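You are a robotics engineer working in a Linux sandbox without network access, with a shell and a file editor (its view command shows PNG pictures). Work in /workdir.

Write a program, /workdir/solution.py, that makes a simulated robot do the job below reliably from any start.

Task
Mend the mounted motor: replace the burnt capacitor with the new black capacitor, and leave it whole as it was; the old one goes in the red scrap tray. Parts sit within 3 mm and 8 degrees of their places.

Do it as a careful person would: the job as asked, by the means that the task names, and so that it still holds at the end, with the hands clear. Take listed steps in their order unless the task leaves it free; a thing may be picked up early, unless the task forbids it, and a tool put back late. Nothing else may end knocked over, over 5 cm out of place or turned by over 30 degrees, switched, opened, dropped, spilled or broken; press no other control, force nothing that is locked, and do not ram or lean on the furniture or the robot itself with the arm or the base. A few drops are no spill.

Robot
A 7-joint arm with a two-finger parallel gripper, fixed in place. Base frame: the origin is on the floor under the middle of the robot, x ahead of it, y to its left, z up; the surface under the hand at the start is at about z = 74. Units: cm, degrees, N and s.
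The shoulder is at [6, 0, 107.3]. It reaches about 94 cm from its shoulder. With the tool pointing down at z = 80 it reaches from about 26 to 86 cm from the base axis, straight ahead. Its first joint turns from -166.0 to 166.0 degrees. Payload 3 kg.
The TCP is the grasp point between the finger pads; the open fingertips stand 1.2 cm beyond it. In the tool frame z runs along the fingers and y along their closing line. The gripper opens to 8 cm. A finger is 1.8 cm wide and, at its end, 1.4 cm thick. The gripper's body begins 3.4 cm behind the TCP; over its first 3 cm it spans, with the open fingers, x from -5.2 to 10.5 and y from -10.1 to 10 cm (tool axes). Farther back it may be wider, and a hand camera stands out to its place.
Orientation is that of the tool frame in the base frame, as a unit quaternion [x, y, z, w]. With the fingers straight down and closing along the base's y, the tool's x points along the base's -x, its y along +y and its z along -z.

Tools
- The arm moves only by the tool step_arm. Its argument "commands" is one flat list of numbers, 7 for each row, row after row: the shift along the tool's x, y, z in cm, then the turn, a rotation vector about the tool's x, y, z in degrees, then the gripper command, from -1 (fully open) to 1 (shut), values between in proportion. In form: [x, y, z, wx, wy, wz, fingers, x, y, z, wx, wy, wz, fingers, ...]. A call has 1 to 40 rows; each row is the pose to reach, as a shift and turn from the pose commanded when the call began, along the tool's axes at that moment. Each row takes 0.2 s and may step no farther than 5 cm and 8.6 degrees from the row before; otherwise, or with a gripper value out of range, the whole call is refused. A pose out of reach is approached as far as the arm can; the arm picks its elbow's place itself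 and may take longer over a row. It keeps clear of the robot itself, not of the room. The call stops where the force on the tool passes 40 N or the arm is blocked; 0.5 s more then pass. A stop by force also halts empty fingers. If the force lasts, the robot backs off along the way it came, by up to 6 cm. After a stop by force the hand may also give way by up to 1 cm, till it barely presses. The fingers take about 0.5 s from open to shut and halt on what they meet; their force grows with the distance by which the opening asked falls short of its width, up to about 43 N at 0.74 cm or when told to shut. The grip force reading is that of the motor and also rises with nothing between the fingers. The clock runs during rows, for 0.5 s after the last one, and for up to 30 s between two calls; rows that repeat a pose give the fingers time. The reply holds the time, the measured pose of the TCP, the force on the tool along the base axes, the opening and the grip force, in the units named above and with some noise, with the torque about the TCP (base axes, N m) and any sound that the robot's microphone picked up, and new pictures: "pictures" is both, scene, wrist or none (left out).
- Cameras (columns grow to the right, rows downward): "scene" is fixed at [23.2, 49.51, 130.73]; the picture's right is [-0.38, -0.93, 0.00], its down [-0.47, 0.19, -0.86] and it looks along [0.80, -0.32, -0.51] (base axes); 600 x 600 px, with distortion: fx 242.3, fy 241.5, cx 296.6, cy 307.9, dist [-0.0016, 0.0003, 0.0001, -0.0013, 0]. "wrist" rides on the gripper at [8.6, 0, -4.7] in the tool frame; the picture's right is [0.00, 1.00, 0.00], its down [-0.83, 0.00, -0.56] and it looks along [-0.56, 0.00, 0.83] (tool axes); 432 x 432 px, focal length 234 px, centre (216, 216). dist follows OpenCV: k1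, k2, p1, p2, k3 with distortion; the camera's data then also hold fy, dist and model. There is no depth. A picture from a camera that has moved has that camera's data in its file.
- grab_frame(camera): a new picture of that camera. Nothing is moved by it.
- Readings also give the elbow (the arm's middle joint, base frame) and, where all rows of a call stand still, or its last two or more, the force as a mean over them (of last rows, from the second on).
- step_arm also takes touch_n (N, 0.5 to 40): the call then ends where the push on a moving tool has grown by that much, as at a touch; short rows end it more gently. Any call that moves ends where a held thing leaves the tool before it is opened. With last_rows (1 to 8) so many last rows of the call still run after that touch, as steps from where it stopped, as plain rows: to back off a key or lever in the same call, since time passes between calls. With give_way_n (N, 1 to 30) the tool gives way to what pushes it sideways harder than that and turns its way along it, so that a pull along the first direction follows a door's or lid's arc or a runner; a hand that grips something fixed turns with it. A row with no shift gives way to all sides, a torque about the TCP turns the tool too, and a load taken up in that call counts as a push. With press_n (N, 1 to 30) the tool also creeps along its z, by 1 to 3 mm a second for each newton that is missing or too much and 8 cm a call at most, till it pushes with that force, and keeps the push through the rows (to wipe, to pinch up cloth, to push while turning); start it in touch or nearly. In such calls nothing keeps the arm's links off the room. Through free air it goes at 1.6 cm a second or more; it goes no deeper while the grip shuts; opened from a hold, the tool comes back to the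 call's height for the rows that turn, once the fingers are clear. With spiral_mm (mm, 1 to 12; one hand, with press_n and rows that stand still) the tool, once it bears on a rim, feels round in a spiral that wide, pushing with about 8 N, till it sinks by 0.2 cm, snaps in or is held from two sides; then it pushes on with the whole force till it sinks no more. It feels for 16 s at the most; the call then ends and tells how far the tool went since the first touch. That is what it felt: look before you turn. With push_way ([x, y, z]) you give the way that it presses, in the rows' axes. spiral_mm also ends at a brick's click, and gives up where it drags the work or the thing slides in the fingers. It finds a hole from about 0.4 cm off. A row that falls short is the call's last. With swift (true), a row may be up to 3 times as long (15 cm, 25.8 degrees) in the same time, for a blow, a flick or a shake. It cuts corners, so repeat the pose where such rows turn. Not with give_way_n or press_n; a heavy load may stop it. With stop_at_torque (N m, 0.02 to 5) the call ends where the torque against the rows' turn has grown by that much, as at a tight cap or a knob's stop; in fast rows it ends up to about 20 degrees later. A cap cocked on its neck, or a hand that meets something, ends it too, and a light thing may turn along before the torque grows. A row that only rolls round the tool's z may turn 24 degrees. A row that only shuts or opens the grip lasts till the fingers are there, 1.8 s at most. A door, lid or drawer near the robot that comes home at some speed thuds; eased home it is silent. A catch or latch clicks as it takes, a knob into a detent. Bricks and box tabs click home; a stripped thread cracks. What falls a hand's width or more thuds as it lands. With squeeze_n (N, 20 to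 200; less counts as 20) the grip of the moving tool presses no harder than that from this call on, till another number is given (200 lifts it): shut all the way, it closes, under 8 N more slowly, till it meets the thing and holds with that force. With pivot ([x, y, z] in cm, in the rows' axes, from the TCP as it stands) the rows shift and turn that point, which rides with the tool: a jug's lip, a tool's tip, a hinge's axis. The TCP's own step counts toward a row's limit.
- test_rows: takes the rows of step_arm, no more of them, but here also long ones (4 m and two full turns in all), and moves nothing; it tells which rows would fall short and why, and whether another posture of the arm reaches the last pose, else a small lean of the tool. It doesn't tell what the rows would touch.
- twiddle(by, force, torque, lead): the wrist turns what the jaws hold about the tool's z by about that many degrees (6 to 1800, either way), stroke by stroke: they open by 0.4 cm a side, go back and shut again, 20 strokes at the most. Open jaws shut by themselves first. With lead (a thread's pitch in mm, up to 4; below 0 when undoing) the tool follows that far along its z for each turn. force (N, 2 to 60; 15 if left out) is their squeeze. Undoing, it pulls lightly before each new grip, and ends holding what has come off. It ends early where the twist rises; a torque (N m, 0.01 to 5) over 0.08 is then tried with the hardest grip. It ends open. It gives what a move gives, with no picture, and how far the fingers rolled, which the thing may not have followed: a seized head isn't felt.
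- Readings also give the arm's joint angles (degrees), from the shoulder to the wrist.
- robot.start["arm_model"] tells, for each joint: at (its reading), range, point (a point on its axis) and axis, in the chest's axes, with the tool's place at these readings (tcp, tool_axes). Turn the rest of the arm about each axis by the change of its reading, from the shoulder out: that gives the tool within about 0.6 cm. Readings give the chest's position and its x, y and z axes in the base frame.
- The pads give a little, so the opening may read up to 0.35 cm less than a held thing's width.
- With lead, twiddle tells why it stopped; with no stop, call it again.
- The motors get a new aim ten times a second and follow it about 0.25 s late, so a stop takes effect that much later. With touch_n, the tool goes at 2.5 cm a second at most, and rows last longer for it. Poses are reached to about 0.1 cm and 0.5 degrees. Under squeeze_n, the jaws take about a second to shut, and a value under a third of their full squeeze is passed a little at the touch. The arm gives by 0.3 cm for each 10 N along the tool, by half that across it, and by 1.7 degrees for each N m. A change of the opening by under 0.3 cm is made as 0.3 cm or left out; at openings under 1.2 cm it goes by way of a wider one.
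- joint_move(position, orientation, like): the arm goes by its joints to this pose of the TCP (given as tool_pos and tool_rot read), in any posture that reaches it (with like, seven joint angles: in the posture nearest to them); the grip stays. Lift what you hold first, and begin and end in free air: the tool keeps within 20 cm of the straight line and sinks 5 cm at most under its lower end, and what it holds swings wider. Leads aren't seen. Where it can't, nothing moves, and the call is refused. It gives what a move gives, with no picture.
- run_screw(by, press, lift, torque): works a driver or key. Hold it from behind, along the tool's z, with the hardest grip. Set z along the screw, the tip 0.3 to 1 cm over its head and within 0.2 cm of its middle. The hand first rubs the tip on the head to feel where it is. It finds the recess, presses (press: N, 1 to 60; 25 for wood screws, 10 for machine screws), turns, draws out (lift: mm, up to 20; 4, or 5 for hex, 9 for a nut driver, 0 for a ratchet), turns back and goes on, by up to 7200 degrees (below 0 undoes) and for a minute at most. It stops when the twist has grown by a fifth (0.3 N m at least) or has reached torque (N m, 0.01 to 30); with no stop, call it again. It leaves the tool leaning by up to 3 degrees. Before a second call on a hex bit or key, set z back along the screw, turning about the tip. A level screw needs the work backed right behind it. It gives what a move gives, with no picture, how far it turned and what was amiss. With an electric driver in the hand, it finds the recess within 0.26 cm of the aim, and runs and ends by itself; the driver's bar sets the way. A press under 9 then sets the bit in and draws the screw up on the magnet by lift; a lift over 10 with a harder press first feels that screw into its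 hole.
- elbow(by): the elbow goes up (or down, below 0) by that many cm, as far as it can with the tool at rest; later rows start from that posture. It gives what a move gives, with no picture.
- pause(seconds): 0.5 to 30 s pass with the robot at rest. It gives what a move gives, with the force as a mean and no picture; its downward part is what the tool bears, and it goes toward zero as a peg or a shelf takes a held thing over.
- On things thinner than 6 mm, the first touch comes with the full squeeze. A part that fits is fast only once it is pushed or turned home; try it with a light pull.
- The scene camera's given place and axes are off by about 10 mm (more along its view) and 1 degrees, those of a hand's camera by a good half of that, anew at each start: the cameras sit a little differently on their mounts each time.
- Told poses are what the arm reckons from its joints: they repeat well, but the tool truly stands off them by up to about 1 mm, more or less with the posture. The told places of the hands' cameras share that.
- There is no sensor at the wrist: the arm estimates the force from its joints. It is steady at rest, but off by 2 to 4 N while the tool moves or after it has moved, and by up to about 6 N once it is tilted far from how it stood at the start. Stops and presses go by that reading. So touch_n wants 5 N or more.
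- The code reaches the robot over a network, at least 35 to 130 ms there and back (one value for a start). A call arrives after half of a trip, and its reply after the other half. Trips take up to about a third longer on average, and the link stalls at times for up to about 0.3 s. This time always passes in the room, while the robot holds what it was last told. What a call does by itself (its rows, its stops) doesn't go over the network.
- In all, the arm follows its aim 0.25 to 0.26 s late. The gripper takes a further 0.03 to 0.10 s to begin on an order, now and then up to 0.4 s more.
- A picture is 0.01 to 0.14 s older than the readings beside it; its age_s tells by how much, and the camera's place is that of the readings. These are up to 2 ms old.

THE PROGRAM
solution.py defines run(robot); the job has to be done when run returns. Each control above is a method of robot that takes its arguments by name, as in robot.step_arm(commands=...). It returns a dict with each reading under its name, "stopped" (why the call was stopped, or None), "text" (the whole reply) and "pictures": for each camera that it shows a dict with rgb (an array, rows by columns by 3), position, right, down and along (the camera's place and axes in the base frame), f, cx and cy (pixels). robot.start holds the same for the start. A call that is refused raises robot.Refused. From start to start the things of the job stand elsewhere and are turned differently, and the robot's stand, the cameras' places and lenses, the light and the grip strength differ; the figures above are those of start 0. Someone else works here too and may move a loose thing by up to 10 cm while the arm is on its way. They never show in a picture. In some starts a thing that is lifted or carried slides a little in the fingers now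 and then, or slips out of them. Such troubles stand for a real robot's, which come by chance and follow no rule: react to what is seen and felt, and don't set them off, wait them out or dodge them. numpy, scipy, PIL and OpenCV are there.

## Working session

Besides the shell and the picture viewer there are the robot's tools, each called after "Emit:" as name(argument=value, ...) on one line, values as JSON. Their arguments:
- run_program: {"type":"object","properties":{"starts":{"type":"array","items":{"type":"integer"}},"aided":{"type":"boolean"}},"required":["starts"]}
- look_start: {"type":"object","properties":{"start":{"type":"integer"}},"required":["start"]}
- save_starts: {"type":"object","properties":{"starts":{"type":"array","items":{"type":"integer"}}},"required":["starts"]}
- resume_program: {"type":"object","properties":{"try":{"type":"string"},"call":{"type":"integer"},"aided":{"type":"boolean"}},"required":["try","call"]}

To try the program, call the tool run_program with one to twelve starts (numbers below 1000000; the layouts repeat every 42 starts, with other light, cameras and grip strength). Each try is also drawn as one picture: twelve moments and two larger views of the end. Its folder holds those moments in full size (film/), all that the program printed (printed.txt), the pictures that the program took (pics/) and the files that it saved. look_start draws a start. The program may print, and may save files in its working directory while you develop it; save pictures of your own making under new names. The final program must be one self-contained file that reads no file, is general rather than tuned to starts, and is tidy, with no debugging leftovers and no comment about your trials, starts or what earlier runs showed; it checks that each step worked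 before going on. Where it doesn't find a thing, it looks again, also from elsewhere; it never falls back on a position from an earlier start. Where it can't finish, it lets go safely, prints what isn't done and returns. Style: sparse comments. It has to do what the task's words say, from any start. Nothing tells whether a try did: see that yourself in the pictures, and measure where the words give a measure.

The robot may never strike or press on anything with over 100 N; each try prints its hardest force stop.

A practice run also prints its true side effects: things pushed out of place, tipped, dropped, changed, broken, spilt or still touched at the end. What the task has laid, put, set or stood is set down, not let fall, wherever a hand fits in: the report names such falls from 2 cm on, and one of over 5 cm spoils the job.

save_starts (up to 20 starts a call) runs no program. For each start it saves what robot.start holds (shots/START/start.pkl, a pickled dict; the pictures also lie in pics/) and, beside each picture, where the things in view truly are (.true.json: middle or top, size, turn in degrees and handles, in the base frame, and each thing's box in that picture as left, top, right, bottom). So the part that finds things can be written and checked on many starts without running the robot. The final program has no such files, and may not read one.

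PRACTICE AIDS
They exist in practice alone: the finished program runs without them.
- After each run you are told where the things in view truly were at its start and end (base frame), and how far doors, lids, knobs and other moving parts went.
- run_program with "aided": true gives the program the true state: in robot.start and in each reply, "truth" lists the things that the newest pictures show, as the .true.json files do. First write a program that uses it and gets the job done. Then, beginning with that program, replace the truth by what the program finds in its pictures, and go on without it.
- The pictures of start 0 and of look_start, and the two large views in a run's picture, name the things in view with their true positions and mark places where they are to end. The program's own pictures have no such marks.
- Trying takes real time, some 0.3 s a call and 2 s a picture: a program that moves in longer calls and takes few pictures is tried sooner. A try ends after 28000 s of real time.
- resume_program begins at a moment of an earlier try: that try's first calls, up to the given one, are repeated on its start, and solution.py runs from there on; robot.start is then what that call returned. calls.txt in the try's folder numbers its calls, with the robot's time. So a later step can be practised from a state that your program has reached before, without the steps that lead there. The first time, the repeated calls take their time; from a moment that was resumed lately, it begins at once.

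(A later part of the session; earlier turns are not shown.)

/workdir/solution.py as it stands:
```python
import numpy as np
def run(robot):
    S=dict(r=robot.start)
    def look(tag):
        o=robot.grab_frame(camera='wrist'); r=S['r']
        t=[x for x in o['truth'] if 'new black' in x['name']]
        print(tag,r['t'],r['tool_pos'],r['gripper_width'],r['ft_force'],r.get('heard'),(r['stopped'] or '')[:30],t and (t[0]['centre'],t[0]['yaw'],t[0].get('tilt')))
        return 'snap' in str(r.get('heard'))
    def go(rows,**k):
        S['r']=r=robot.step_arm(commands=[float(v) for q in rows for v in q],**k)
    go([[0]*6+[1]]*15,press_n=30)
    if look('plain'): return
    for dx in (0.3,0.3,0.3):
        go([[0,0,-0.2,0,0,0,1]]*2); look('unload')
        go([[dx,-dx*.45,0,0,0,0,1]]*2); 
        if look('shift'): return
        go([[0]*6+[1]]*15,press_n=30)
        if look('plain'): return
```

Emit:
resume_program(try="026_start27", call=142, aided=true)

```text
start 27: the program ran to its end; ended at 210 s after 14 calls; force stops 0; side effects: new capacitor is still touched; picture: runs/037_start27/film.png
truly, at the start (base frame, cm): new black capacitor middle [48.9, 12.6, 75.0], turned 95.0 degrees; grey capacitor cover middle [60.7, 29.0, 77.2], turned -90.0 degrees; scrap tray top [54.2, 44.1, 74.4], turned -114.0 degrees
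truly, at the end (base frame, cm): new black capacitor middle [60.8, 29.0, 77.0], turned 90.0 degrees; grey capacitor cover middle [51.2, 32.1, 76.3], turned -89.0 degrees; burnt capacitor middle [53.5, 44.2, 75.4], turned -84.0 degrees; scrap tray top [54.3, 44.1, 74.4], turned -114.0 degrees; red scrap tray middle [54.3, 44.1, 75.5], turned -114.0 degrees; leaflet middle [88.1, 30.5, 87.3], turned -86.0 degrees
plain 198.4 [60.96, 29.03, 78.62] 3.81 [-12.2, -6.9, 28.3] None  ([60.8, 29.0, 77.3], 90.0, 5)
unload 199.5 [60.97, 29.02, 78.61] 3.81 [-10.4, -6.0, 23.5] None  ([60.8, 29.0, 77.3], 90.0, 5)
shift 200.6 [60.96, 29.02, 78.6] 3.81 [-2.9, -2.9, 22.3] None  ([60.8, 29.0, 77.3], 90.0, 4)
plain 204.2 [60.95, 29.02, 78.57] 3.81 [-6.8, -5.0, 30.0] None  ([60.8, 29.0, 77.3], 90.0, 5)
unload 205.3 [60.95, 29.01, 78.57] 3.81 [-4.2, -3.7, 24.3] None  ([60.8, 29.0, 77.3], 90.0, 5)
shift 206.4 [60.93, 29.02, 78.57] 3.81 [3.6, -0.6, 22.2] None  ([60.8, 29.0, 77.3], 90.0, 4)
plain 210.0 [60.88, 29.01, 78.25] 3.81 [-0.1, -0.9, 30.7] snap  ([60.8, 29.0, 77.0], 90.0, 3)
```

```bash
cd /workdir && wc -l src/*.py && cat src/f_job.py
```

```text
  100 src/a_geom.py
   74 src/b2_bench.py
  294 src/b3_parts.py
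   65 src/b_view.py
  115 src/c_arm.py
   98 src/d_room.py
  194 src/e_plan.py
  351 src/f_job.py
 1291 total
# Looks at the bench: x, y, distance, yaw and pitch.
SURVEY = [(-10, 15, 28, 0, 10), (0, 0, 24, -55, 0), (-2, -6, 20, 0, 25), (2, -6, 24, 55, 0), (-12, -22, 28, 0, 10)]
AREAS = [(-6, -10), (-10, 8), (6, 12), (8, -14), (-18, -10), (-8, -26), (-6, 22)]
FOUND = 0.55
# How far a held part may be off, along and about the tool's axes.
SLIDES = [(0.4, 0.1, 0.4, 4, 0, 3), (0.5, 0.1, 0.5, 2, 10, 0), (0.6, 0.2, 0.6, 6, 12, 5)]


def sits_at(part, place, reach, tilt):
    """Whether a part is at a place, either way round."""
    return any(far < reach and turn < tilt for far, turn in (gap(part.pose, place @ pose(yaw=yaw)) for yaw in (0, 180)))


class Job:
    def __init__(self, robot):
        self.robot, self.arm = robot, Arm(robot)
        self.mount, self.bench, self.room = np.eye(4), None, None
        self.new, self.old, self.cover, self.tray = self.parts = make_parts()
        self.load, self.grasp = None, None

    def seat(self, part):
        return self.bench @ pose(z=part.seat)

    def known(self, but=None):
        boxes = bench_boxes(self.bench)
        for part in self.parts:
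            if part is not but and part.pose is not None:
                boxes.update(part.boxes(part.pose))
        if self.arm.held and but not in (None, self.load):
            boxes.update(self.load.boxes(self.arm.pose @ inv(self.grasp)))
        return boxes

    def view(self):
        view = View(self.robot.grab_frame(camera="wrist")["pictures"]["wrist"], self.arm.width, self.mount)
        if self.room and not self.arm.held:
            self.room.note(view)
        return view

    def body(self):
        """Points on the hand and on what it holds."""
        points = hand_points(self.arm.width)
        return np.float32(np.r_[points, apply(inv(self.grasp), self.load.points)]) if self.arm.held else points

    def travel(self, T):
        """Goes to T, or to the height of travel over it; what is held is kept low."""
        heights = self.room.heights(self.known().values(), 0.8)
        lowest = TABLE_Z + (3 if self.arm.held else 9)
        self.arm.move(*self.room.route(heights, self.arm.pose, T, self.body(), lowest), step=2.5 if self.arm.held else 4)
        if not self.arm.held and lean_of(T) < 20:
            self.arm.raise_elbow()

    def look_at(self, spot, distance, turn=0, pitch=12):
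        """Takes a picture of a spot, at the nearest pitch that is clear and within reach."""
        pitches = np.array([12, 0, -12, -24])
        tools = np.array([looking(spot, distance, bearing(pose(*spot)) + turn, each) for each in pitches])
        spare = self.room.spare(self.room.heights(self.known().values(), 1.0), tools, self.body())
        lifts = np.maximum(np.maximum(1.5 - spare, TABLE_Z + 10 - tools[:, 2, 3]), 0)
        for k in np.argsort(lifts + 0.25 * abs(pitches - pitch)):
            if self.arm.reaches(raised(tools[k], lifts[k])):
                self.travel(raised(tools[k], lifts[k]))
                break
        return self.view()

    def sight_bench(self):
        """Sweeps high over the table; yields each likely pose of the bench."""
        height, ahead = max(self.arm.pose[2, 3], TABLE_Z + 31), bearing(self.arm.pose)
        for turn in (None, 35, 0, -35, 70, -70):
            if turn is not None:
                self.arm.move(pose(*SHOULDER, 0, np.clip(ahead + turn, -80, 80)) @ hand(42, 0, height))
            score, bench = find_plate([self.view()])
            for sure in (1.0, 0.5):
                if 0.15 < score < sure:
                    T = looking(apply(bench, [2, 0, 0]), 42, bearing(bench), 0)
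                    score, bench = find_plate([self.view()]) if self.arm.visit(raised(T, height - T[2, 3])) else (0, None)
            if score > 0.42:
                yield bench
                self.arm.move(raised(self.arm.pose, height - self.arm.pose[2, 3]))

    def survey(self):
        for bench in self.sight_bench():
            self.arm.visit(bench @ looking([0, -4, 0], 31, 0, 0))
            views = [self.view()]
            score, bench = find_plate(views)
            if score > 0.35:
                views += [self.view() for x, y, *way in SURVEY if self.arm.visit(bench @ looking([x, y, 0], *way))]
                mount, bench, fitting = calibrate(views, bench)
                if fitting >= 60:
                    break
        else:
            raise Setback("the motor was not found")
        self.mount, self.bench, self.room = mount, bench, Room(bench)
        for view in views:
            view.mount = mount
            self.room.note(view)
        self.cover.pose, self.old.pose = self.seat(self.cover), self.seat(self.old)
        for part in (self.tray, self.new):
            score, part.pose = self.find(part, views, bench[:3, 3], 40)
            if score < 1.5 * FOUND:
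                self.locate(part, bench[:3, 3] if part.pose is None else part.pose[:3, 3])
        self.room.solid = self.room.back & self.room.wide(self.known().values())

    def find(self, part, views, middle, reach):
        """Searches the views for a part within reach of a spot."""
        known = self.known(part)
        spots = apply(self.bench, grid(np.arange(-28, 21, 0.7), np.arange(-40, 32, 0.7), [0]))
        spots = spots[norm(spots[:, :2] - middle[:2], axis=1) < reach]
        if part is self.tray:
            return search(part, views, known, spots)
        hints = [self.seat(part), self.bench @ BLOCK][:1 + bool(part.pins)]
        hints = [place for place in hints if norm(place[:2, 3] - middle[:2]) < reach and not self.taken(part, place)]
        self.room.screen(known.values(), views)
        score, place = search(part, views, known, spots, hints)
        floats = place is None or self.room.spare(self.room.tops(known.values(), 0.3), place[None], part.points)[0] > 0.8
        return (0.0, None) if floats else (score, place)

    def seek(self, part, spot, reach, distance, pitch):
        spot = np.array([*spot[:2], TABLE_Z + 1])
        return self.find(part, [self.look_at(spot, distance, turn, pitch) for turn in (-55, 0, 55)], spot, reach)

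    def taken(self, part, place):
        twin = self.old if part is self.new else self.new
        return bool(part.pins) and twin.pose is not None and gap(twin.pose, place)[0] < 1.5

    def locate(self, part, near):
        """Looks for a part from three sides, first near where it was and then all over the bench."""
        part.pose = None
        for spot in [near] + [apply(self.bench, [x, y, 0]) for x, y in AREAS]:
            score, place = self.seek(part, spot, 14, 22, 12)
            if score > 0.5 * FOUND and (score < 1.8 * FOUND or norm(place[:2, 3] - spot[:2]) > 8 or part is self.cover and lean_of(place) > 10):
                score, place = self.seek(part, place[:3, 3], 4, 2 * part.half.max() + 15, 12 if part is self.tray else -10)
            if score > FOUND:
                part.pose = place
                return
        raise Setback(f"the {part.name} was not found")

    def check(self, part, view, least=0.7 * FOUND):
        """Whether a view shows a part where it is thought to be; corrects that pose, or forgets it."""
        evidence = [Evidence(view, part, part.pose[:3, 3], self.known(part))]
        score, place = track(evidence, part.pose, [(0.4, 0.4, 0, 5, 0, 0)])
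        far, turn = gap(place, part.pose)
        if score < least or far > 0.5 * part.half.max() or turn > 12:
            part.pose = None
        elif not sits_at(part, self.seat(part), 0.01, 0.1):
            part.pose = place
        return part.pose is not None

    def measure(self, view):
        """Corrects the grasp for how the part has slid or turned between the pads; returns how well that fits."""
        place = view.tool @ inv(self.grasp)
        evidence = [Evidence(view, self.load, place[:3, 3], self.known())]
        score, place = track(evidence, place, SLIDES, view.tool)
        if score > 0.8 * FOUND:
            self.grasp = inv(place) @ view.tool
        return score

    def planner(self, part):
        return Planner(self.arm, self.room, self.bench, self.tray.pose, part, list(self.known(part).values()))

    def take(self, part, aim):
        arm = self.arm
        for _ in range(3):
            planned = part.pose
            plugged = sits_at(part, self.seat(part), 0.7, 8) or sits_at(part, self.bench @ BLOCK, 0.7, 15)
            tool, grasp, width, opening = self.planner(part).choose_pick(aim, 3 + lean_of(planned) if plugged else 60)
            over = apply(planned, part.corners)[:, 2].max() + 1.25 - tool[2, 3]
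            self.travel(raised(tool, over + 4))
            arm.open(opening)
            for height in (over + 4, over + 0.8):
                arm.move(raised(part.pose @ inv(planned) @ tool, height), step=2.5)
                if not self.check(part, self.view()):
                    raise Setback(f"the {part.name} is not where it was")
                if not sits_at(part, planned, 0.35, 5):
                    break
            else:
                break
        tool = part.pose @ inv(planned) @ tool
        part.pose = part.left = None
        if not arm.feel(tool, 0.3):
            raise Setback(f"the fingers met something on their way to the {part.name}")
        arm.settle(tool)
        arm.shut(width)
        self.room.bare |= self.room.tops(part.boxes(planned).values(), 1.6) > 0
        self.load, self.grasp = part, grasp @ inv(tool) @ arm.pose
        self.grasp[:3, :3] = grasp[:3, :3]
        arm.move(raised(arm.pose, 1.5), step=0.3 if plugged else 0.7)

    def put(self, part, aim):
        arm, planner = self.arm, self.planner(part)
        for _ in range(3):
            planned = self.grasp
            kind, place = planner.choose_place(aim, planned, arm.held)
            self.travel(place @ planned)
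            view = self.view()
            self.measure(view)
            if kind == "tray" and not self.check(self.tray, view, 0.5 * FOUND):
                raise Setback("the tray is not where it was")
            far, turn = gap(planned, self.grasp)
            if far < 0.3 and turn < 3:
                break
        entry = {"seat": 1.3 if part.pins else 1.85, "block": 1.3}.get(kind, 0.8)
        if not arm.feel(raised(place @ self.grasp, entry), 0.3):
            raise Setback(f"the {part.name} met something on its way down")
        if kind in ("seat", "block"):
            self.measure(self.view())
            arm.settle(raised(place @ self.grasp, entry))
        if kind == "seat":
            self.plug_in(place)
        else:
            self.set_down(place, kind)
        self.let_go()
        part.left, part.pose = kind, levelled(part, place)
        self.withdraw()
        if gap(part.pose, place)[1] > 12:
            part.pose = None
        else:
            arm.open()
            self.travel(hand(*place[:2, 3], TABLE_Z + 10, angles(self.bench)[0]))
            self.check(part, self.view(), 1.1 * FOUND)

    def short_of(self, place):
        """How far the held part still is above its place."""
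        return (self.arm.pose @ inv(self.grasp))[2, 3] - place[2, 3]

    def plug_in(self, place):
        """Feels the held part into the socket and presses it till it snaps home."""
        for spiral in (3, 2, 2, 3, 4):
            if self.arm.press(28, 3, spiral_mm=spiral):
                return
            seen = self.measure(self.view()) > FOUND
            short = self.short_of(place)
            if lean_of(place @ self.grasp) > 14:
                raise Setback(f"the {self.load.name} has turned in the fingers")
            self.arm.settle(raised(place @ self.grasp, short + 0.1))
        if short > 0.12 or not seen:
            raise Setback(f"the {self.load.name} did not snap home")

    def set_down(self, place, kind):
        if not self.arm.feel(raised(place @ self.grasp, -0.7), 1.1, 0.2) and kind == "block":
            self.arm.press(10, 3, spiral_mm=4)
        if self.short_of(place) > (1.0 if kind == "table" else 0.55):
            raise Setback(f"the {self.load.name} did not go down into its place")

    def let_go(self):
        """Opens the fingers and lifts them a little; if the part comes along on a pad, sets it down afresh."""
        arm, width, down = self.arm, self.arm.held, self.arm.pose
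        for _ in range(4):
            arm.open(width + RELEASE)
            arm.move(raised(down, 1.2), step=0.7)
            view = self.view()
            places = [tool @ inv(self.grasp) for tool in (down, view.tool @ pose(y=RELEASE / 2), view.tool @ pose(y=-RELEASE / 2))]
            evidence = [Evidence(view, self.load, places[0][:3, 3], self.known())]
            stays, *clings = (refine(evidence, place, [0.1, 0.1, 0.1, 1.5, 1.5, 1.5], softness=(0.05, 0))[0] for place in places)
            if max(clings) < max(stays, 1.2 * FOUND):
                return
            arm.feel(down, 0.3)
            arm.shut(width)
        raise Setback(f"the {self.load.name} clings to a finger")

    def withdraw(self):
        """Lifts the empty hand straight out from among the things."""
        self.arm.move(raised(self.arm.pose, max(TABLE_Z + 10 - self.arm.pose[2, 3], 0)), step=2.5)

    def arrived(self, part, aim):
        if aim == "seat":
            return part.left == "seat" and sits_at(part, self.seat(part), 0.6, 5)
        if aim == "block":
            return sits_at(part, self.bench @ BLOCK, 0.6, 15)
        if aim == "tray":
            return (abs((inv(self.tray.pose) @ part.pose)[:3, 3]) < self.tray.half - 0.5).all()
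        return part.left == "park" and part.pose[2, 2] > 0.98

    def bring(self, part, aim):
        """Moves a part, by as many steps and fresh tries as it takes, until it is seen to be at its aim."""
        near, troubles = self.arm.pose, []
        for _ in range(20):
            try:
                if self.tray.pose is None:
                    self.locate(self.tray, near[:3, 3])
                if not self.arm.held:
                    if part.pose is None:
                        self.locate(part, near[:3, 3])
                    if self.arrived(part, aim):
                        return
                    self.take(part, aim)
                self.put(part, aim)
                near = self.arm.pose
            except Setback as setback:
                troubles.append(str(setback))
                if troubles.count(str(setback)) > 4:
                    raise
                print(f"Trying again: {setback}.")
                near, part.pose = self.arm.pose if part.pose is None else part.pose, None
                self.recover()
        raise Setback(f"the {part.name} could not be brought to its place")

    def recover(self):
        arm = self.arm
        try:
            if arm.held:
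                arm.move(raised(arm.pose, 1.5), step=0.7)
                return
            if arm.fingers == 1 and arm.width > 0.5:
                arm.open(min(arm.width + RELEASE, 8))
            self.withdraw()
            arm.open()
        except Setback:
            arm.raise_elbow()

    def scrap(self):
        self.check(self.tray, self.look_at(self.tray.pose[:3, 3], 24))
        self.bring(self.old, "tray")

    def inspect(self):
        self.check(self.old, self.look_at(self.old.pose[:3, 3], 20), 0.5 * FOUND)
        self.bring(self.old, "tray")
        self.travel(self.bench @ hand(z=10))
        self.check(self.cover, self.view(), 1.1 * FOUND)
        self.bring(self.cover, "seat")

    def leave(self):
        """Sets down what is still held, and takes the hand clear."""
        arm = self.arm
        if arm.held:
            with suppress(Setback):
                self.put(self.load, None)
        if arm.held:
            with suppress(Setback):
                arm.feel(raised(arm.pose, TABLE_Z - arm.pose[2, 3]), 99)
                arm.open(arm.held + RELEASE)
        with suppress(Setback):
            arm.move(raised(arm.pose, max(TABLE_Z + 20 - arm.pose[2, 3], 0)))


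def run(robot):
    job = Job(robot)
    steps = [("find the motor, the tray and the new capacitor", job.survey),
             ("stand the new capacitor in the block", lambda: job.bring(job.new, "block")),
             ("take the cover off", lambda: job.bring(job.cover, "park")),
             ("put the burnt capacitor in the tray", job.scrap),
             ("plug the new capacitor in", lambda: job.bring(job.new, "seat")),
             ("put the cover back", lambda: job.bring(job.cover, "seat")),
             ("look the work over", job.inspect)]
    report = "The motor is mended and the burnt capacitor is in the tray."
    for done, (_, step) in enumerate(steps):
        try:
            step()
        except (Setback, robot.Refused) as trouble:
            report = f"Stopped, because {trouble}. Not done: {'; '.join(name for name, _ in steps[done:])}."
            break
    job.leave()
    print(report)
```

```bash
cd /workdir && cat src/c_arm.py && cat build.sh && cat tail.py
```

```text
class Setback(Exception):
    """A step went wrong and may be tried again."""


def wrist_angles(T):
    """Yaw, pitch and roll of the tool, the yaw unwrapped to the range of the last joint."""
    yaw, pitch, roll = angles(T @ DOWN)
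    middle = bearing(T) + 45
    return np.array([middle + (yaw - middle + 180) % 360 - 180, pitch, roll])


def between(A, B, step, turn=7.5):
    """The poses on the way from A to B."""
    a, b = np.r_[A[:3, 3], wrist_angles(A)], np.r_[B[:3, 3], wrist_angles(B)]
    sweep = np.hypot(abs(b[3] - a[3]) + abs(b[5] - a[5]), b[4] - a[4])
    count = int(np.ceil(max(norm(b[:3] - a[:3]) / step, sweep / turn, 1)))
    return [hand(*(a + (b - a) * k / count)) for k in range(1, count + 1)]


def row(start, T, fingers):
    step = inv(start) @ T
    return [*step[:3, 3], *Rotation.from_matrix(step[:3, :3]).as_rotvec(degrees=True), fingers]


class Arm:
    def __init__(self, robot):
        self.robot = robot
        self.fingers = -1.0
        self.held = None
        self.read(robot.start)

    def read(self, reply):
        self.reply = reply
        self.pose = pose(*reply["tool_pos"])
        self.pose[:3, :3] = Rotation.from_quat(reply["tool_rot"]).as_matrix()
        self.width = reply["gripper_width"]

    def send(self, rows, **options):
        try:
            self.read(self.robot.step_arm(commands=[float(v) for r in rows for v in r], **options))
        except self.robot.Refused as refusal:
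            raise Setback(f"a move was refused ({refusal})")
        if self.held and ("left" in (self.reply["stopped"] or "") or self.width < self.held - 0.6):
            self.held = None
            raise Setback("the part slipped out of the fingers")
        return self.reply["stopped"]

    def follow(self, poses, **options):
        """Runs through the poses; returns why the arm stopped early, if it did."""
        while poses:
            count = 1
            while count < min(len(poses), 40) and gap(self.pose, poses[count])[1] < 165:
                count += 1
            stopped = self.send([row(self.pose, T, self.fingers) for T in poses[:count]], **options)
            if stopped:
                return stopped
            poses = poses[count:]
        return None

    def move(self, *stations, step=4.0):
        poses = []
        for A, B in zip((self.pose,) + stations, stations):
            poses += between(A, B, step) + [B]
        stopped = self.follow(poses)
        if stopped or gap(self.pose, stations[-1])[0] > 1.0:
            raise Setback(f"the arm did not arrive: {stopped}")

    def settle(self, T):
        for _ in range(3):
            far, turn = gap(self.pose, T)
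            if far < 0.06 and turn < 0.3:
                break
            self.follow(between(self.pose, T, 1.0) + [T])

    def feel(self, T, slack, step=0.4):
        """Moves slowly towards T until something is touched; tells whether it came within slack of T."""
        for _ in range(2):
            self.follow(between(self.pose, T, step, 2.0) + [T], touch_n=7)
            if gap(self.pose, T)[0] < slack:
                return True
        return False

    def press(self, force, rows, **options):
        """Pushes straight down; tells whether something snapped in."""
        way = [float(v) for v in -self.pose[2, :3]]
        self.send([[0] * 6 + [self.fingers]] * rows, press_n=force, push_way=way, **options)
        return "snap" in str(self.reply.get("heard"))

    def open(self, width=8.0):
        self.held = None
        self.fingers = 1 - width / 4
        self.send([[0] * 6 + [self.fingers]] * 2)

    def shut(self, width):
        self.fingers = 1.0
        self.send([[0] * 6 + [1.0]] * 3)
        if abs(self.width - width + 0.1) > 0.4:
            raise Setback(f"the fingers closed to {self.width} cm instead of {width} cm")
        self.held = self.width

    def reaches(self, T):
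        rows = [row(self.pose, station, self.fingers) for station in between(self.pose, T, 10, 30)]
        return "would fall short" not in self.robot.test_rows(commands=[float(v) for r in rows for v in r])

    def visit(self, T):
        """Moves straight to T if that is within reach, and tells whether it was."""
        within = self.reaches(T)
        if within:
            self.move(T)
        return within

    def raise_elbow(self):
        """Brings the elbow back over the arm if it has swung aside."""
        if abs(self.reply["joint angles"][2]) > 20:
            self.read(self.robot.elbow(by=25))
#!/bin/bash
# build.sh [final | extra.py]
cd /workdir
python - "$@" <<'P'
import glob,sys
s='\n\n'.join(open(f).read() for f in sorted(glob.glob('src/*.py')))
if sys.argv[1:]!=['final']:
    s+=''.join(open(f).read() for f in sys.argv[1:])+open('tail.py').read()
compile(s,'s','exec'); open('solution.py','w').write(s); print(len(s.splitlines()),'lines')
P


# ---- development only ----
import pickle, time, traceback
_LOG=open('log.txt','w'); _VIEWS=[]; _TR={}; _S=dict(job=None,n=0)
_print=print
def dbg(*a):
    j=_S['job']; _LOG.write(f"{j.arm.reply['t']:6.1f} "+' '.join(map(str,a))+'\n'); _LOG.flush()
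def print(*a): _print(*a); dbg('PRINT',*a)
def _p(T):
    j=_S['job']
    if T is None: return 'None'
    if j.bench is not None: T=inv(j.bench)@T
    return '(%.2f %.2f %.2f|%.1f %.1f %.1f)'%(*T[:3,3],*angles(T))
def _pp(T):
    j=_S['job']
    if T is None: return 'None'
    T=inv(j.bench)@T
    return '(%.2f %.2f %.2f|yaw %.1f tilt %.1f roll %.1f)'%(*T[:3,3],np.degrees(np.arctan2(-T[0,1],T[1,1])),np.degrees(np.arccos(np.clip(T[2,2],-1,1))),np.degrees(np.arcsin(T[2,1])))
_N={'new capacitor':'new black capacitor','burnt capacitor':'burnt capacitor','cover':'grey capacitor cover','tray':'scrap tray'}
def _err(part,T):
    t=_TR.get(_N[part.name])
    if T is None or t is None or t['_n']!=len(_VIEWS)-1 and t['_n']<len(_VIEWS)-3: return ''
    c=apply(T,[0,0,-part.pins/2]); d=inv(_S['job'].bench)[:3,:3]@(c-t.get('centre',t.get('top')))
    return 'ERR %.2f %.2f %.2f tilt %.1f'%(*d,np.degrees(np.arccos(np.clip(T[2,2],-1,1)))-t.get('tilt',0))
def _wrap(owner,name,after):
    f=getattr(owner,name) if not isinstance(owner,dict) else owner[name]
    def g(*a,**k):
        t0=time.process_time(); r=f(*a,**k); after(r,time.process_time()-t0,*a,**k); return r
    if isinstance(owner,dict): owner[name]=g
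    else: setattr(owner,name,g)
def _view(self):
    o=self.robot.grab_frame(camera='wrist')
    for t in o.get('truth',[]): _TR[t['name']]=dict(t,_n=len(_VIEWS))
    view=View(o['pictures']['wrist'],self.arm.width,self.mount)
    if self.room and not self.arm.held: self.room.note(view)
    _VIEWS.append(dict(name=sys._getframe(1).f_code.co_name,pic=o['pictures']['wrist'],w=self.arm.width,t=self.arm.reply['t'],truth={k:v for k,v in _TR.items() if k in _N.values()},poses={p.name:p.pose for p in self.parts},grasp=self.grasp if self.arm.held else None))
    return view
import sys
Job.view=_view
_G=globals()
_wrap(_G,'find_plate',lambda r,t,v: dbg('plate %.2f'%r[0],_p(r[1]),'v',len(_VIEWS)-1))
_wrap(_G,'calibrate',lambda r,t,*a: dbg('calib',_p(r[0]),_p(r[1]),r[2],[ (k,v['centre'],v['yaw']) for k,v in _TR.items() if 'cover' in k]))
_wrap(_G,'search',lambda r,t,part,*a: dbg('search',part.name,'%.2f'%r[0],_pp(r[1]),_err(part,r[1]),'v',len(_VIEWS)-1,'cpu %.1f'%t))
_wrap(_G,'track',lambda r,t,e,*a: dbg('  track',e[0].part.name,'%.2f'%r[0],_pp(r[1]),'d %.2f %.1f'%gap(r[1],a[0]),_err(e[0].part,r[1]),'v',len(_VIEWS)-1))
_wrap(Planner,'choose_pick',lambda r,t,s,aim,*a: dbg('PICK',s.part.name,aim,'hand',_p(r[0]@DOWN),'off',np.round(r[1][:3,3],2),'w',r[2],r[3],'refused',len(s.refused),'cpu %.1f'%t))
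_wrap(Planner,'choose_place',lambda r,t,s,aim,g,w: dbg('PLACE',s.part.name,r[0],_pp(r[1]),'hand',_p(r[1]@g@DOWN),'cpu %.1f'%t))
_ref=refine
def refine(e,p,s,*a,**k):
    r=_ref(e,p,s,*a,**k)
    if sys._getframe(2).f_code.co_name=='let_go': dbg('    letgo %.2f'%r[0])
    return r
def _st(a): return _p(a.pose@DOWN),a.reply['ft_force'],(a.reply['stopped'] or '')[15:75],a.reply.get('heard') or ''
_wrap(Arm,'feel',lambda r,t,a,T,*x: dbg('  feel',r,'left %.2f'%gap(a.pose,T)[0],*_st(a)))
_wrap(Arm,'press',lambda r,t,a,*x,**k: dbg('  press',x,k,r,*_st(a)))
_wrap(Arm,'shut',lambda r,t,a,w: dbg('  shut',a.width,a.reply['joint angles']))
_wrap(Job,'travel',lambda r,t,j,T: j.arm.held and dbg('  carried',_p(j.arm.pose@DOWN),'bottom %.1f'%(j.load.bottom(j.arm.pose@inv(j.grasp))-TABLE_Z)))
def _sent(r,t,a,rows,**k):
    if r and 'touch_n' not in k and 'press_n' not in k: dbg('  STOP',r[:150],*_st(a))
    elif a.reply.get('heard') and 'press_n' not in k: dbg('  heard',a.reply['heard'])
_wrap(Arm,'send',_sent)
_init=Job.__init__
def _i(self,robot): _init(self,robot); _S['job']=self
Job.__init__=_i
_run=run
def run(robot):
    try: _run(robot)
    except Exception: dbg('CRASH',traceback.format_exc()); raise
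    finally:
        j=_S['job']; dbg('END cpu %.0f'%time.process_time())
        pickle.dump(dict(B=j.bench,mount=j.mount,log=_VIEWS,bare=j.room and np.packbits(j.room.bare)),open('log.pkl','wb'))
```

```bash
cd /workdir && cat src/a_geom.py && cat tmp/ed.py tmp/mk.py an.sh sl.sh && grep -h -A2 "press.*False" runs/02[3-9]_*/log.txt | cut -c1-200 | head -70
```

```text
from contextlib import suppress

import cv2
import numpy as np
from numpy.linalg import inv, norm
from scipy.optimize import least_squares
from scipy.spatial.transform import Rotation

TABLE_Z = 74.0
CELL = 0.125
RELEASE = 1.0
SHOULDER = np.array([6.0, 0.0])
DOWN = np.diag([-1.0, 1.0, -1.0, 1.0])
LENS = np.array([[0, -0.827, -0.562, 8.575], [1, 0, 0, 0], [0, -0.562, 0.827, -4.71], [0, 0, 0, 1]])


def pose(x=0.0, y=0.0, z=0.0, yaw=0.0, pitch=0.0, roll=0.0):
    return poses([[x, y, z, yaw, pitch, roll]])[0]


def poses(rows):
    """A stack of poses from rows of x, y, z, yaw, pitch and roll."""
    rows = np.array(rows, float)
    T = np.tile(np.eye(4), (len(rows), 1, 1))
    T[:, :3, :3] = Rotation.from_euler("ZYX", rows[:, 3:], degrees=True).as_matrix()
    T[:, :3, 3] = rows[:, :3]
    return T


def hand(*args, **kwargs):
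    """A tool pose: fingers down, and with a positive pitch the camera's side raised."""
    return pose(*args, **kwargs) @ DOWN


def angles(T):
    return Rotation.from_matrix(T[:3, :3]).as_euler("ZYX", degrees=True)


def apply(T, points):
    """Points moved by a pose, or by each pose of a stack."""
    return np.asarray(points) @ T[..., :3, :3].swapaxes(-1, -2) + (T[:, None, :3, 3] if T.ndim > 2 else T[:3, 3])


def raised(T, height):
    return pose(z=height) @ T


def gap(A, B):
    """Distance and angle between two poses."""
    cosine = (np.trace(A[:3, :3].T @ B[:3, :3]) - 1) / 2
    return norm(A[:3, 3] - B[:3, 3]), np.degrees(np.arccos(np.clip(cosine, -1, 1)))


def bearing(T):
    x, y = (T[..., :2, 3] - SHOULDER).T
    return np.degrees(np.arctan2(y, x))


def grid(*axes):
    return np.stack(np.meshgrid(*axes, indexing="ij"), -1).reshape(-1, len(axes))


def shell(half, spacing):
    """Points on the surface of a box about the origin."""
    points = grid(*[np.linspace(-h, h, int(np.ceil(2 * h / spacing)) + 1) for h in half])
    return points[np.isclose(abs(points), half).any(1)]


def box(T, low, high):
    """A box as the pose of its middle and its half sizes."""
    low, high = np.array(low, float), np.array(high, float)
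    return T @ pose(*(low + high) / 2), (high - low) / 2


def free_share(start, points, boxes):
    """Which share of the way from start to each point is free of the boxes."""
    share = np.ones(points.shape[:-1])
    for T, half in boxes:
        origin = apply(inv(T), start)
        way = apply(inv(T), points) - origin + 1e-9
        ends = (-half - origin) / way, (half - origin) / way
        enter, leave = np.minimum(*ends).max(-1), np.maximum(*ends).min(-1)
        share = np.where((enter < leave) & (enter > 0), np.minimum(share, enter), share)
    return share


def finger_boxes(tool, width):
    """The fingers' ends, and behind them their links, which slope outward."""
    parts = [(0.0, 1.45, -1.1, 1.25), (0.5, 2.1, -1.6, -0.6), (1.0, 2.7, -3.6, -1.4)]
    return [box(tool @ pose(yaw=side), [-0.95, width / 2 + a, low], [0.95, width / 2 + b, high])
            for side in (0, 180) for a, b, low, high in parts]


def bench_boxes(bench):
    """What is fixed, in the bench's frame: origin on the table under the socket, x towards the motor."""
    extents = dict(plate=([-4, -4.5, 0], [13, 4.5, 0.4]), flange=([-2, -2.8, 0], [2, 2.8, 0.8]),
                   socket=([-1.65, -2.45, 0], [1.65, 2.45, 2.25]), motor=([6, -3, 0], [12, 3, 6.0]),
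                   hub=([7.6, -1.4, 5], [10.4, 1.4, 6.6]), shaft=([8.6, -0.4, 5], [9.4, 0.4, 9.5]),
                   block=([-4.7, -15.1, 0], [-1.3, -9.9, 1.1]))
    return {name: box(bench, *extent) for name, extent in extents.items()}
def sub(f,a,b):
    f='/workdir/src/'+f if '/' not in f else f
    s=open(f).read(); assert s.count(a)==1,(f,s.count(a),a); open(f,'w').write(s.replace(a,b))
def cut(f,a,b,new=''):
    f='/workdir/src/'+f if '/' not in f else f
    s=open(f).read(); assert s.count(a)==1,(f,s.count(a),a); i=s.index(a); j=s.index(b,i); open(f,'w').write(s[:i]+new+s[j:])
import glob,sys,pickle,numpy as np
run,body=sys.argv[1],open(sys.argv[2]).read()
d=pickle.load(open(f'/workdir/runs/{run}/log.pkl','rb'))
s='\n\n'.join(open(f).read() for f in sorted(glob.glob('/workdir/src/*.py')))
open('/workdir/solution.py','w').write(s+f"\nB=np.array({d['B'].tolist()})\nMOUNT=np.array({d['mount'].tolist()})\n"+body)
#!/bin/bash
# anomalies only
for r in "$@"; do echo "== $r $(grep -c PICK $r/log.txt) picks; $(grep END $r/log.txt)"; grep -E "press.*False|feel False|STOP|thud|refused [1-9]|PRINT (Try|Stop)|CRASH" $r/log.txt | sed 's/capacitor/c/' | cut -c1-130
awk '/search|track/ { for(i=1;i<=NF;i++) if($i=="ERR"){ s=($4+0==$4)?$4:$5; if($3!="tray" && ($(i+1)^2+$(i+2)^2+$(i+3)^2>0.16 || $(i+5)^2>36 || s<0.6)) print } }' $r/log.txt | sed 's/capacitor/c/' | cut -c1-150; done
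#!/bin/bash
# short log: only the notable lines
for d in "$@"; do echo "== $d"; grep -E "calib|search|PICK|PLACE|PRINT|STOP|press|CRASH|END|feel False|Error|line " runs/$d/log.txt | sed -E 's/ cpu [0-9.]+$//; s/ refused 0//; s/: it sank and bears again.*the c//; s/capacitor/c/g' | cut -c1-${W:-150}; done
 142.2   press (10, 3) {'spiral_mm': 4} False (-3.26 -12.59 3.91|0.1 -37.8 -0.0) [-2.7, -1.5, -0.2] 3: it sank and bears again, or is held from two sides; the c 
 148.4   track new capacitor 2.20 (-2.95 -12.61 2.60|yaw -1.5 tilt 0.0 roll 0.0) d 0.12 1.5 ERR 0.12 0.02 0.01 tilt 0.0 v 21
 148.4 PICK cover park hand (0.00 0.00 4.09|0.0 0.0 0.0) off [0.   0.   0.94] w 5.6 7.3999999999999995 refused 0 cpu 0.5
--
 107.4   press (10, 3) {'spiral_mm': 4} False (-3.26 -12.49 3.76|-0.6 -38.1 0.5) [-1.0, 1.8, 2.2] 3: it sank and bears again, or is held from two sides; the c 
 116.2   track new capacitor 1.91 (-2.91 -12.51 2.60|yaw -179.3 tilt 0.0 roll 0.0) d 0.09 0.7 ERR -0.02 0.03 0.05 tilt 0.0 v 15
 116.2 PICK cover park hand (0.00 0.00 4.09|-0.0 0.0 0.0) off [0.   0.   0.94] w 5.6 7.3999999999999995 refused 0 cpu 0.5
--
 213.6   press (28, 3) {'spiral_mm': 3} False (-0.11 -0.00 4.69|-0.1 0.3 1.3) [0.4, 2.8, -0.6] 3: it sank and bears again, or is held from two sides; the c 
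 213.6   track new capacitor 1.58 (-0.30 0.00 3.84|yaw -179.9 tilt 1.6 roll -1.2) d 0.35 0.0 ERR -0.18 -0.04 0.08 tilt -0.4 v 32
 222.6   press (28, 3) {'spiral_mm': 2} False (0.07 0.18 4.53|0.2 -2.6 -1.8) [-0.2, 0.8, 0.3] 3: it sank and bears again, or is held from two sides; the c 
 222.6   track new capacitor 1.54 (-0.18 0.17 3.71|yaw -179.8 tilt 2.0 roll 2.0) d 0.10 3.4 ERR -0.17 0.00 0.05 tilt -0.0 v 33
 243.2   press (28, 3) {'spiral_mm': 2} False (0.14 0.02 4.41|0.7 -5.9 1.4) [-10.7, -6.5, 10.2]  
 243.2   track new capacitor 1.19 (-0.31 0.03 3.87|yaw -179.0 tilt 4.2 roll -1.4) d 0.39 0.0 ERR -0.27 -0.00 0.31 tilt 3.2 v 34
 253.6   press (28, 3) {'spiral_mm': 3} True (0.24 0.01 4.38|1.6 -0.7 1.0) [-0.5, 1.6, -0.4] 3: it sank and bears again, or is held from two sides; the c snap
--
 294.4   press (28, 3) {'spiral_mm': 3} False (-0.85 -0.08 5.48|4.1 -0.8 -0.3) [1.3, -4.5, 9.2]  
 294.4   track cover 0.27 (-0.39 -0.10 4.38|yaw 4.1 tilt 0.0 roll -0.3) d 0.10 0.0 ERR 0.43 0.05 -0.25 tilt -3.0 v 41
 315.0   press (28, 3) {'spiral_mm': 2} False (-0.87 -0.23 5.47|-1.2 -0.7 2.2) [-1.6, -1.3, 6.8]  
 315.0   track cover 0.35 (-0.51 -0.19 3.72|yaw -1.2 tilt 7.4 roll 2.3) d 0.56 7.7 ERR 0.21 0.06 -0.91 tilt 2.4 v 42
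 335.2   press (28, 3) {'spiral_mm': 2} False (-1.00 -0.11 4.84|0.1 -8.3 0.0) [-3.7, -3.1, 4.7] 3: it sank and bears again, or is held from two sides; the c 
 335.2   track cover 0.54 (-0.30 -0.15 3.17|yaw 0.1 tilt 9.2 roll 0.0) d 0.53 17.4 ERR 0.42 0.00 -0.96 tilt -6.8 v 43
 355.9   press (28, 3) {'spiral_mm': 3} False (-0.93 -0.17 4.81|-0.4 -22.5 -0.2) [5.3, 4.7, 6.7]  
 355.9   track cover 0.16 (0.16 -0.21 3.37|yaw -0.5 tilt 4.9 roll -0.2) d 0.04 0.0 ERR 0.88 -0.06 -0.76 tilt -12.1 v 44
 376.8   press (28, 3) {'spiral_mm': 4} False (-0.96 -0.04 4.79|-0.4 -15.3 -0.5) [-4.4, -2.9, 9.7]  
 376.8   track cover 0.32 (-0.28 -0.10 3.06|yaw -0.6 tilt 2.1 roll -0.5) d 0.22 0.0 ERR 0.44 -0.05 -1.07 tilt -13.9 v 45
 386.7   track cover 0.43 (0.09 0.29 3.15|yaw 0.6 tilt 0.0 roll 0.0) d 0.31 0.6 ERR 0.82 0.35 -0.98 tilt -16.0 v 46
--
 152.3   press (10, 3) {'spiral_mm': 4} False (-3.57 -12.54 3.82|-0.3 -37.9 1.1) [-0.5, -1.2, -0.8]  
 154.8     letgo 1.54
 154.8     letgo -0.15
--
 282.4   press (28, 3) {'spiral_mm': 3} False (-0.20 -0.08 4.57|-0.0 0.5 0.2) [2.1, 1.4, -3.1] 3: it sank and bears again, or is held from two sides; the c 
 282.4   track new capacitor 1.67 (-0.20 0.01 3.69|yaw -179.8 tilt 3.7 roll -0.2) d 0.03 1.8 ERR -0.04 0.14 0.04 tilt 0.7 v 42
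 300.6   press (28, 3) {'spiral_mm': 2} True (-0.13 -0.12 4.40|-0.3 0.6 1.6) [0.1, 1.3, -0.2] 3: it sank and bears again, or is held from two sides; the c snap
--
  76.8   press (10, 3) {'spiral_mm': 4} False (-3.73 -12.61 4.04|-0.5 -42.3 0.8) [1.2, -2.1, -1.8] 3: it sank and bears again, or is held from two sides; the c 
  79.2     letgo 1.69
  79.2     letgo 0.49
--
 194.9   press (28, 3) {'spiral_mm': 3} False (0.22 -0.03 4.70|-0.4 0.5 0.3) [-0.6, -0.7, 0.4] 3: it sank and bears again, or is held from two sides; the c 
 194.9   track new capacitor 1.99 (0.17 0.08 3.77|yaw -180.0 tilt 2.5 roll -0.4) d 0.03 1.8 ERR 0.07 0.15 -0.04 tilt -1.5 v 34
 215.9   press (28, 3) {'spiral_mm': 2} True (0.01 0.04 4.37|-0.1 -2.8 -1.1) [-0.6, 0.8, 0.5] 3: it sank and bears again, or is held from two sides; the c snap
--
 227.6   press (28, 3) {'spiral_mm': 3} False (0.14 0.01 4.74|-0.1 1.4 -0.2) [-0.3, -2.5, 1.2] 3: it sank and bears again, or is held from two sides; the c 
 227.6   track new capacitor 1.89 (0.21 0.03 3.88|yaw 179.6 tilt 3.2 roll 0.4) d 0.12 3.0 ERR 0.07 0.10 0.09 tilt -1.8 v 36
 239.3   press (28, 3) {'spiral_mm': 2} True (-0.16 -0.06 4.31|0.1 -3.7 1.1) [1.1, -2.5, 1.2] 3: it sank and bears again, or is held from two sides; the c snap
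--
 229.2   press (28, 3) {'spiral_mm': 3} False (0.02 0.02 4.55|-0.0 -0.9 1.1) [2.2, 0.8, -1.4] 3: it sank and bears again, or is held from two sides; the c 
 229.2   track new capacitor 1.98 (-0.08 0.02 3.70|yaw 179.9 tilt 1.3 roll -1.0) d 0.10 0.0 ERR 0.02 -0.07 -0.00 tilt -0.7 v 37
 250.7   press (28, 3) {'spiral_mm': 2} True (0.11 0.13 4.36|0.3 -0.9 -1.4) [-2.3, 1.6, 0.0] 3: it sank and bears again, or is held from two sides; the c snap
--
 219.8   press (28, 3) {'spiral_mm': 3} False (-0.07 -0.13 4.62|-0.0 -0.2 0.7) [0.3, -1.2, -1.2] 3: it sank and bears again, or is held from two sides; the c 
 219.8   track new capacitor 2.05 (-0.27 -0.03 3.82|yaw -177.4 tilt 2.5 roll -2.6) d 0.29 2.8 ERR -0.32 0.15 0.18 tilt 1.5 v 36
 228.4   press (28, 3) {'spiral_mm': 2} False (-0.05 0.03 4.64|-4.0 -2.0 -1.7) [1.5, -2.1, 0.1] 3: it sank and bears again, or is held from two sides; the c 
 228.4   track new capacitor 1.64 (-0.26 0.09 3.80|yaw -178.7 tilt 1.6 roll 0.1) d 0.04 2.4 ERR -0.29 0.24 0.05 tilt -0.4 v 37
 237.6   press (28, 3) {'spiral_mm': 2} False (-0.02 0.05 4.63|-8.4 -0.6 -2.0) [0.8, -1.8, 0.8] 3: it sank and bears again, or is held from two sides; the c 
 237.6   track new capacitor 1.76 (-0.28 0.08 3.85|yaw 178.2 tilt 1.6 roll 1.8) d 0.10 1.5 ERR -0.32 0.12 0.11 tilt -0.4 v 38
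 258.9   press (28, 3) {'spiral_mm': 3} False (-0.06 -0.16 4.43|-3.6 -4.5 2.9) [7.5, 1.4, 2.8]  
 258.9   track new capacitor 1.59 (-0.16 -0.08 3.56|yaw -179.2 tilt 3.7 roll -3.0) d 0.15 2.9 ERR -0.19 0.19 0.01 tilt 0.7 v 39
 261.1   heard snap
 269.5   press (28, 3) {'spiral_mm': 4} False (0.04 -0.05 4.32|-3.9 -2.1 -0.0) [0.9, -3.4, 3.6] 3: it sank and bears again, or is held from two sides; the c 
 269.5   track new capacitor 1.62 (-0.11 0.02 3.46|yaw -178.9 tilt 0.4 roll -1.0) d 0.05 0.0 ERR -0.15 0.18 0.02 tilt -0.6 v 40
 276.4     letgo 1.74
```

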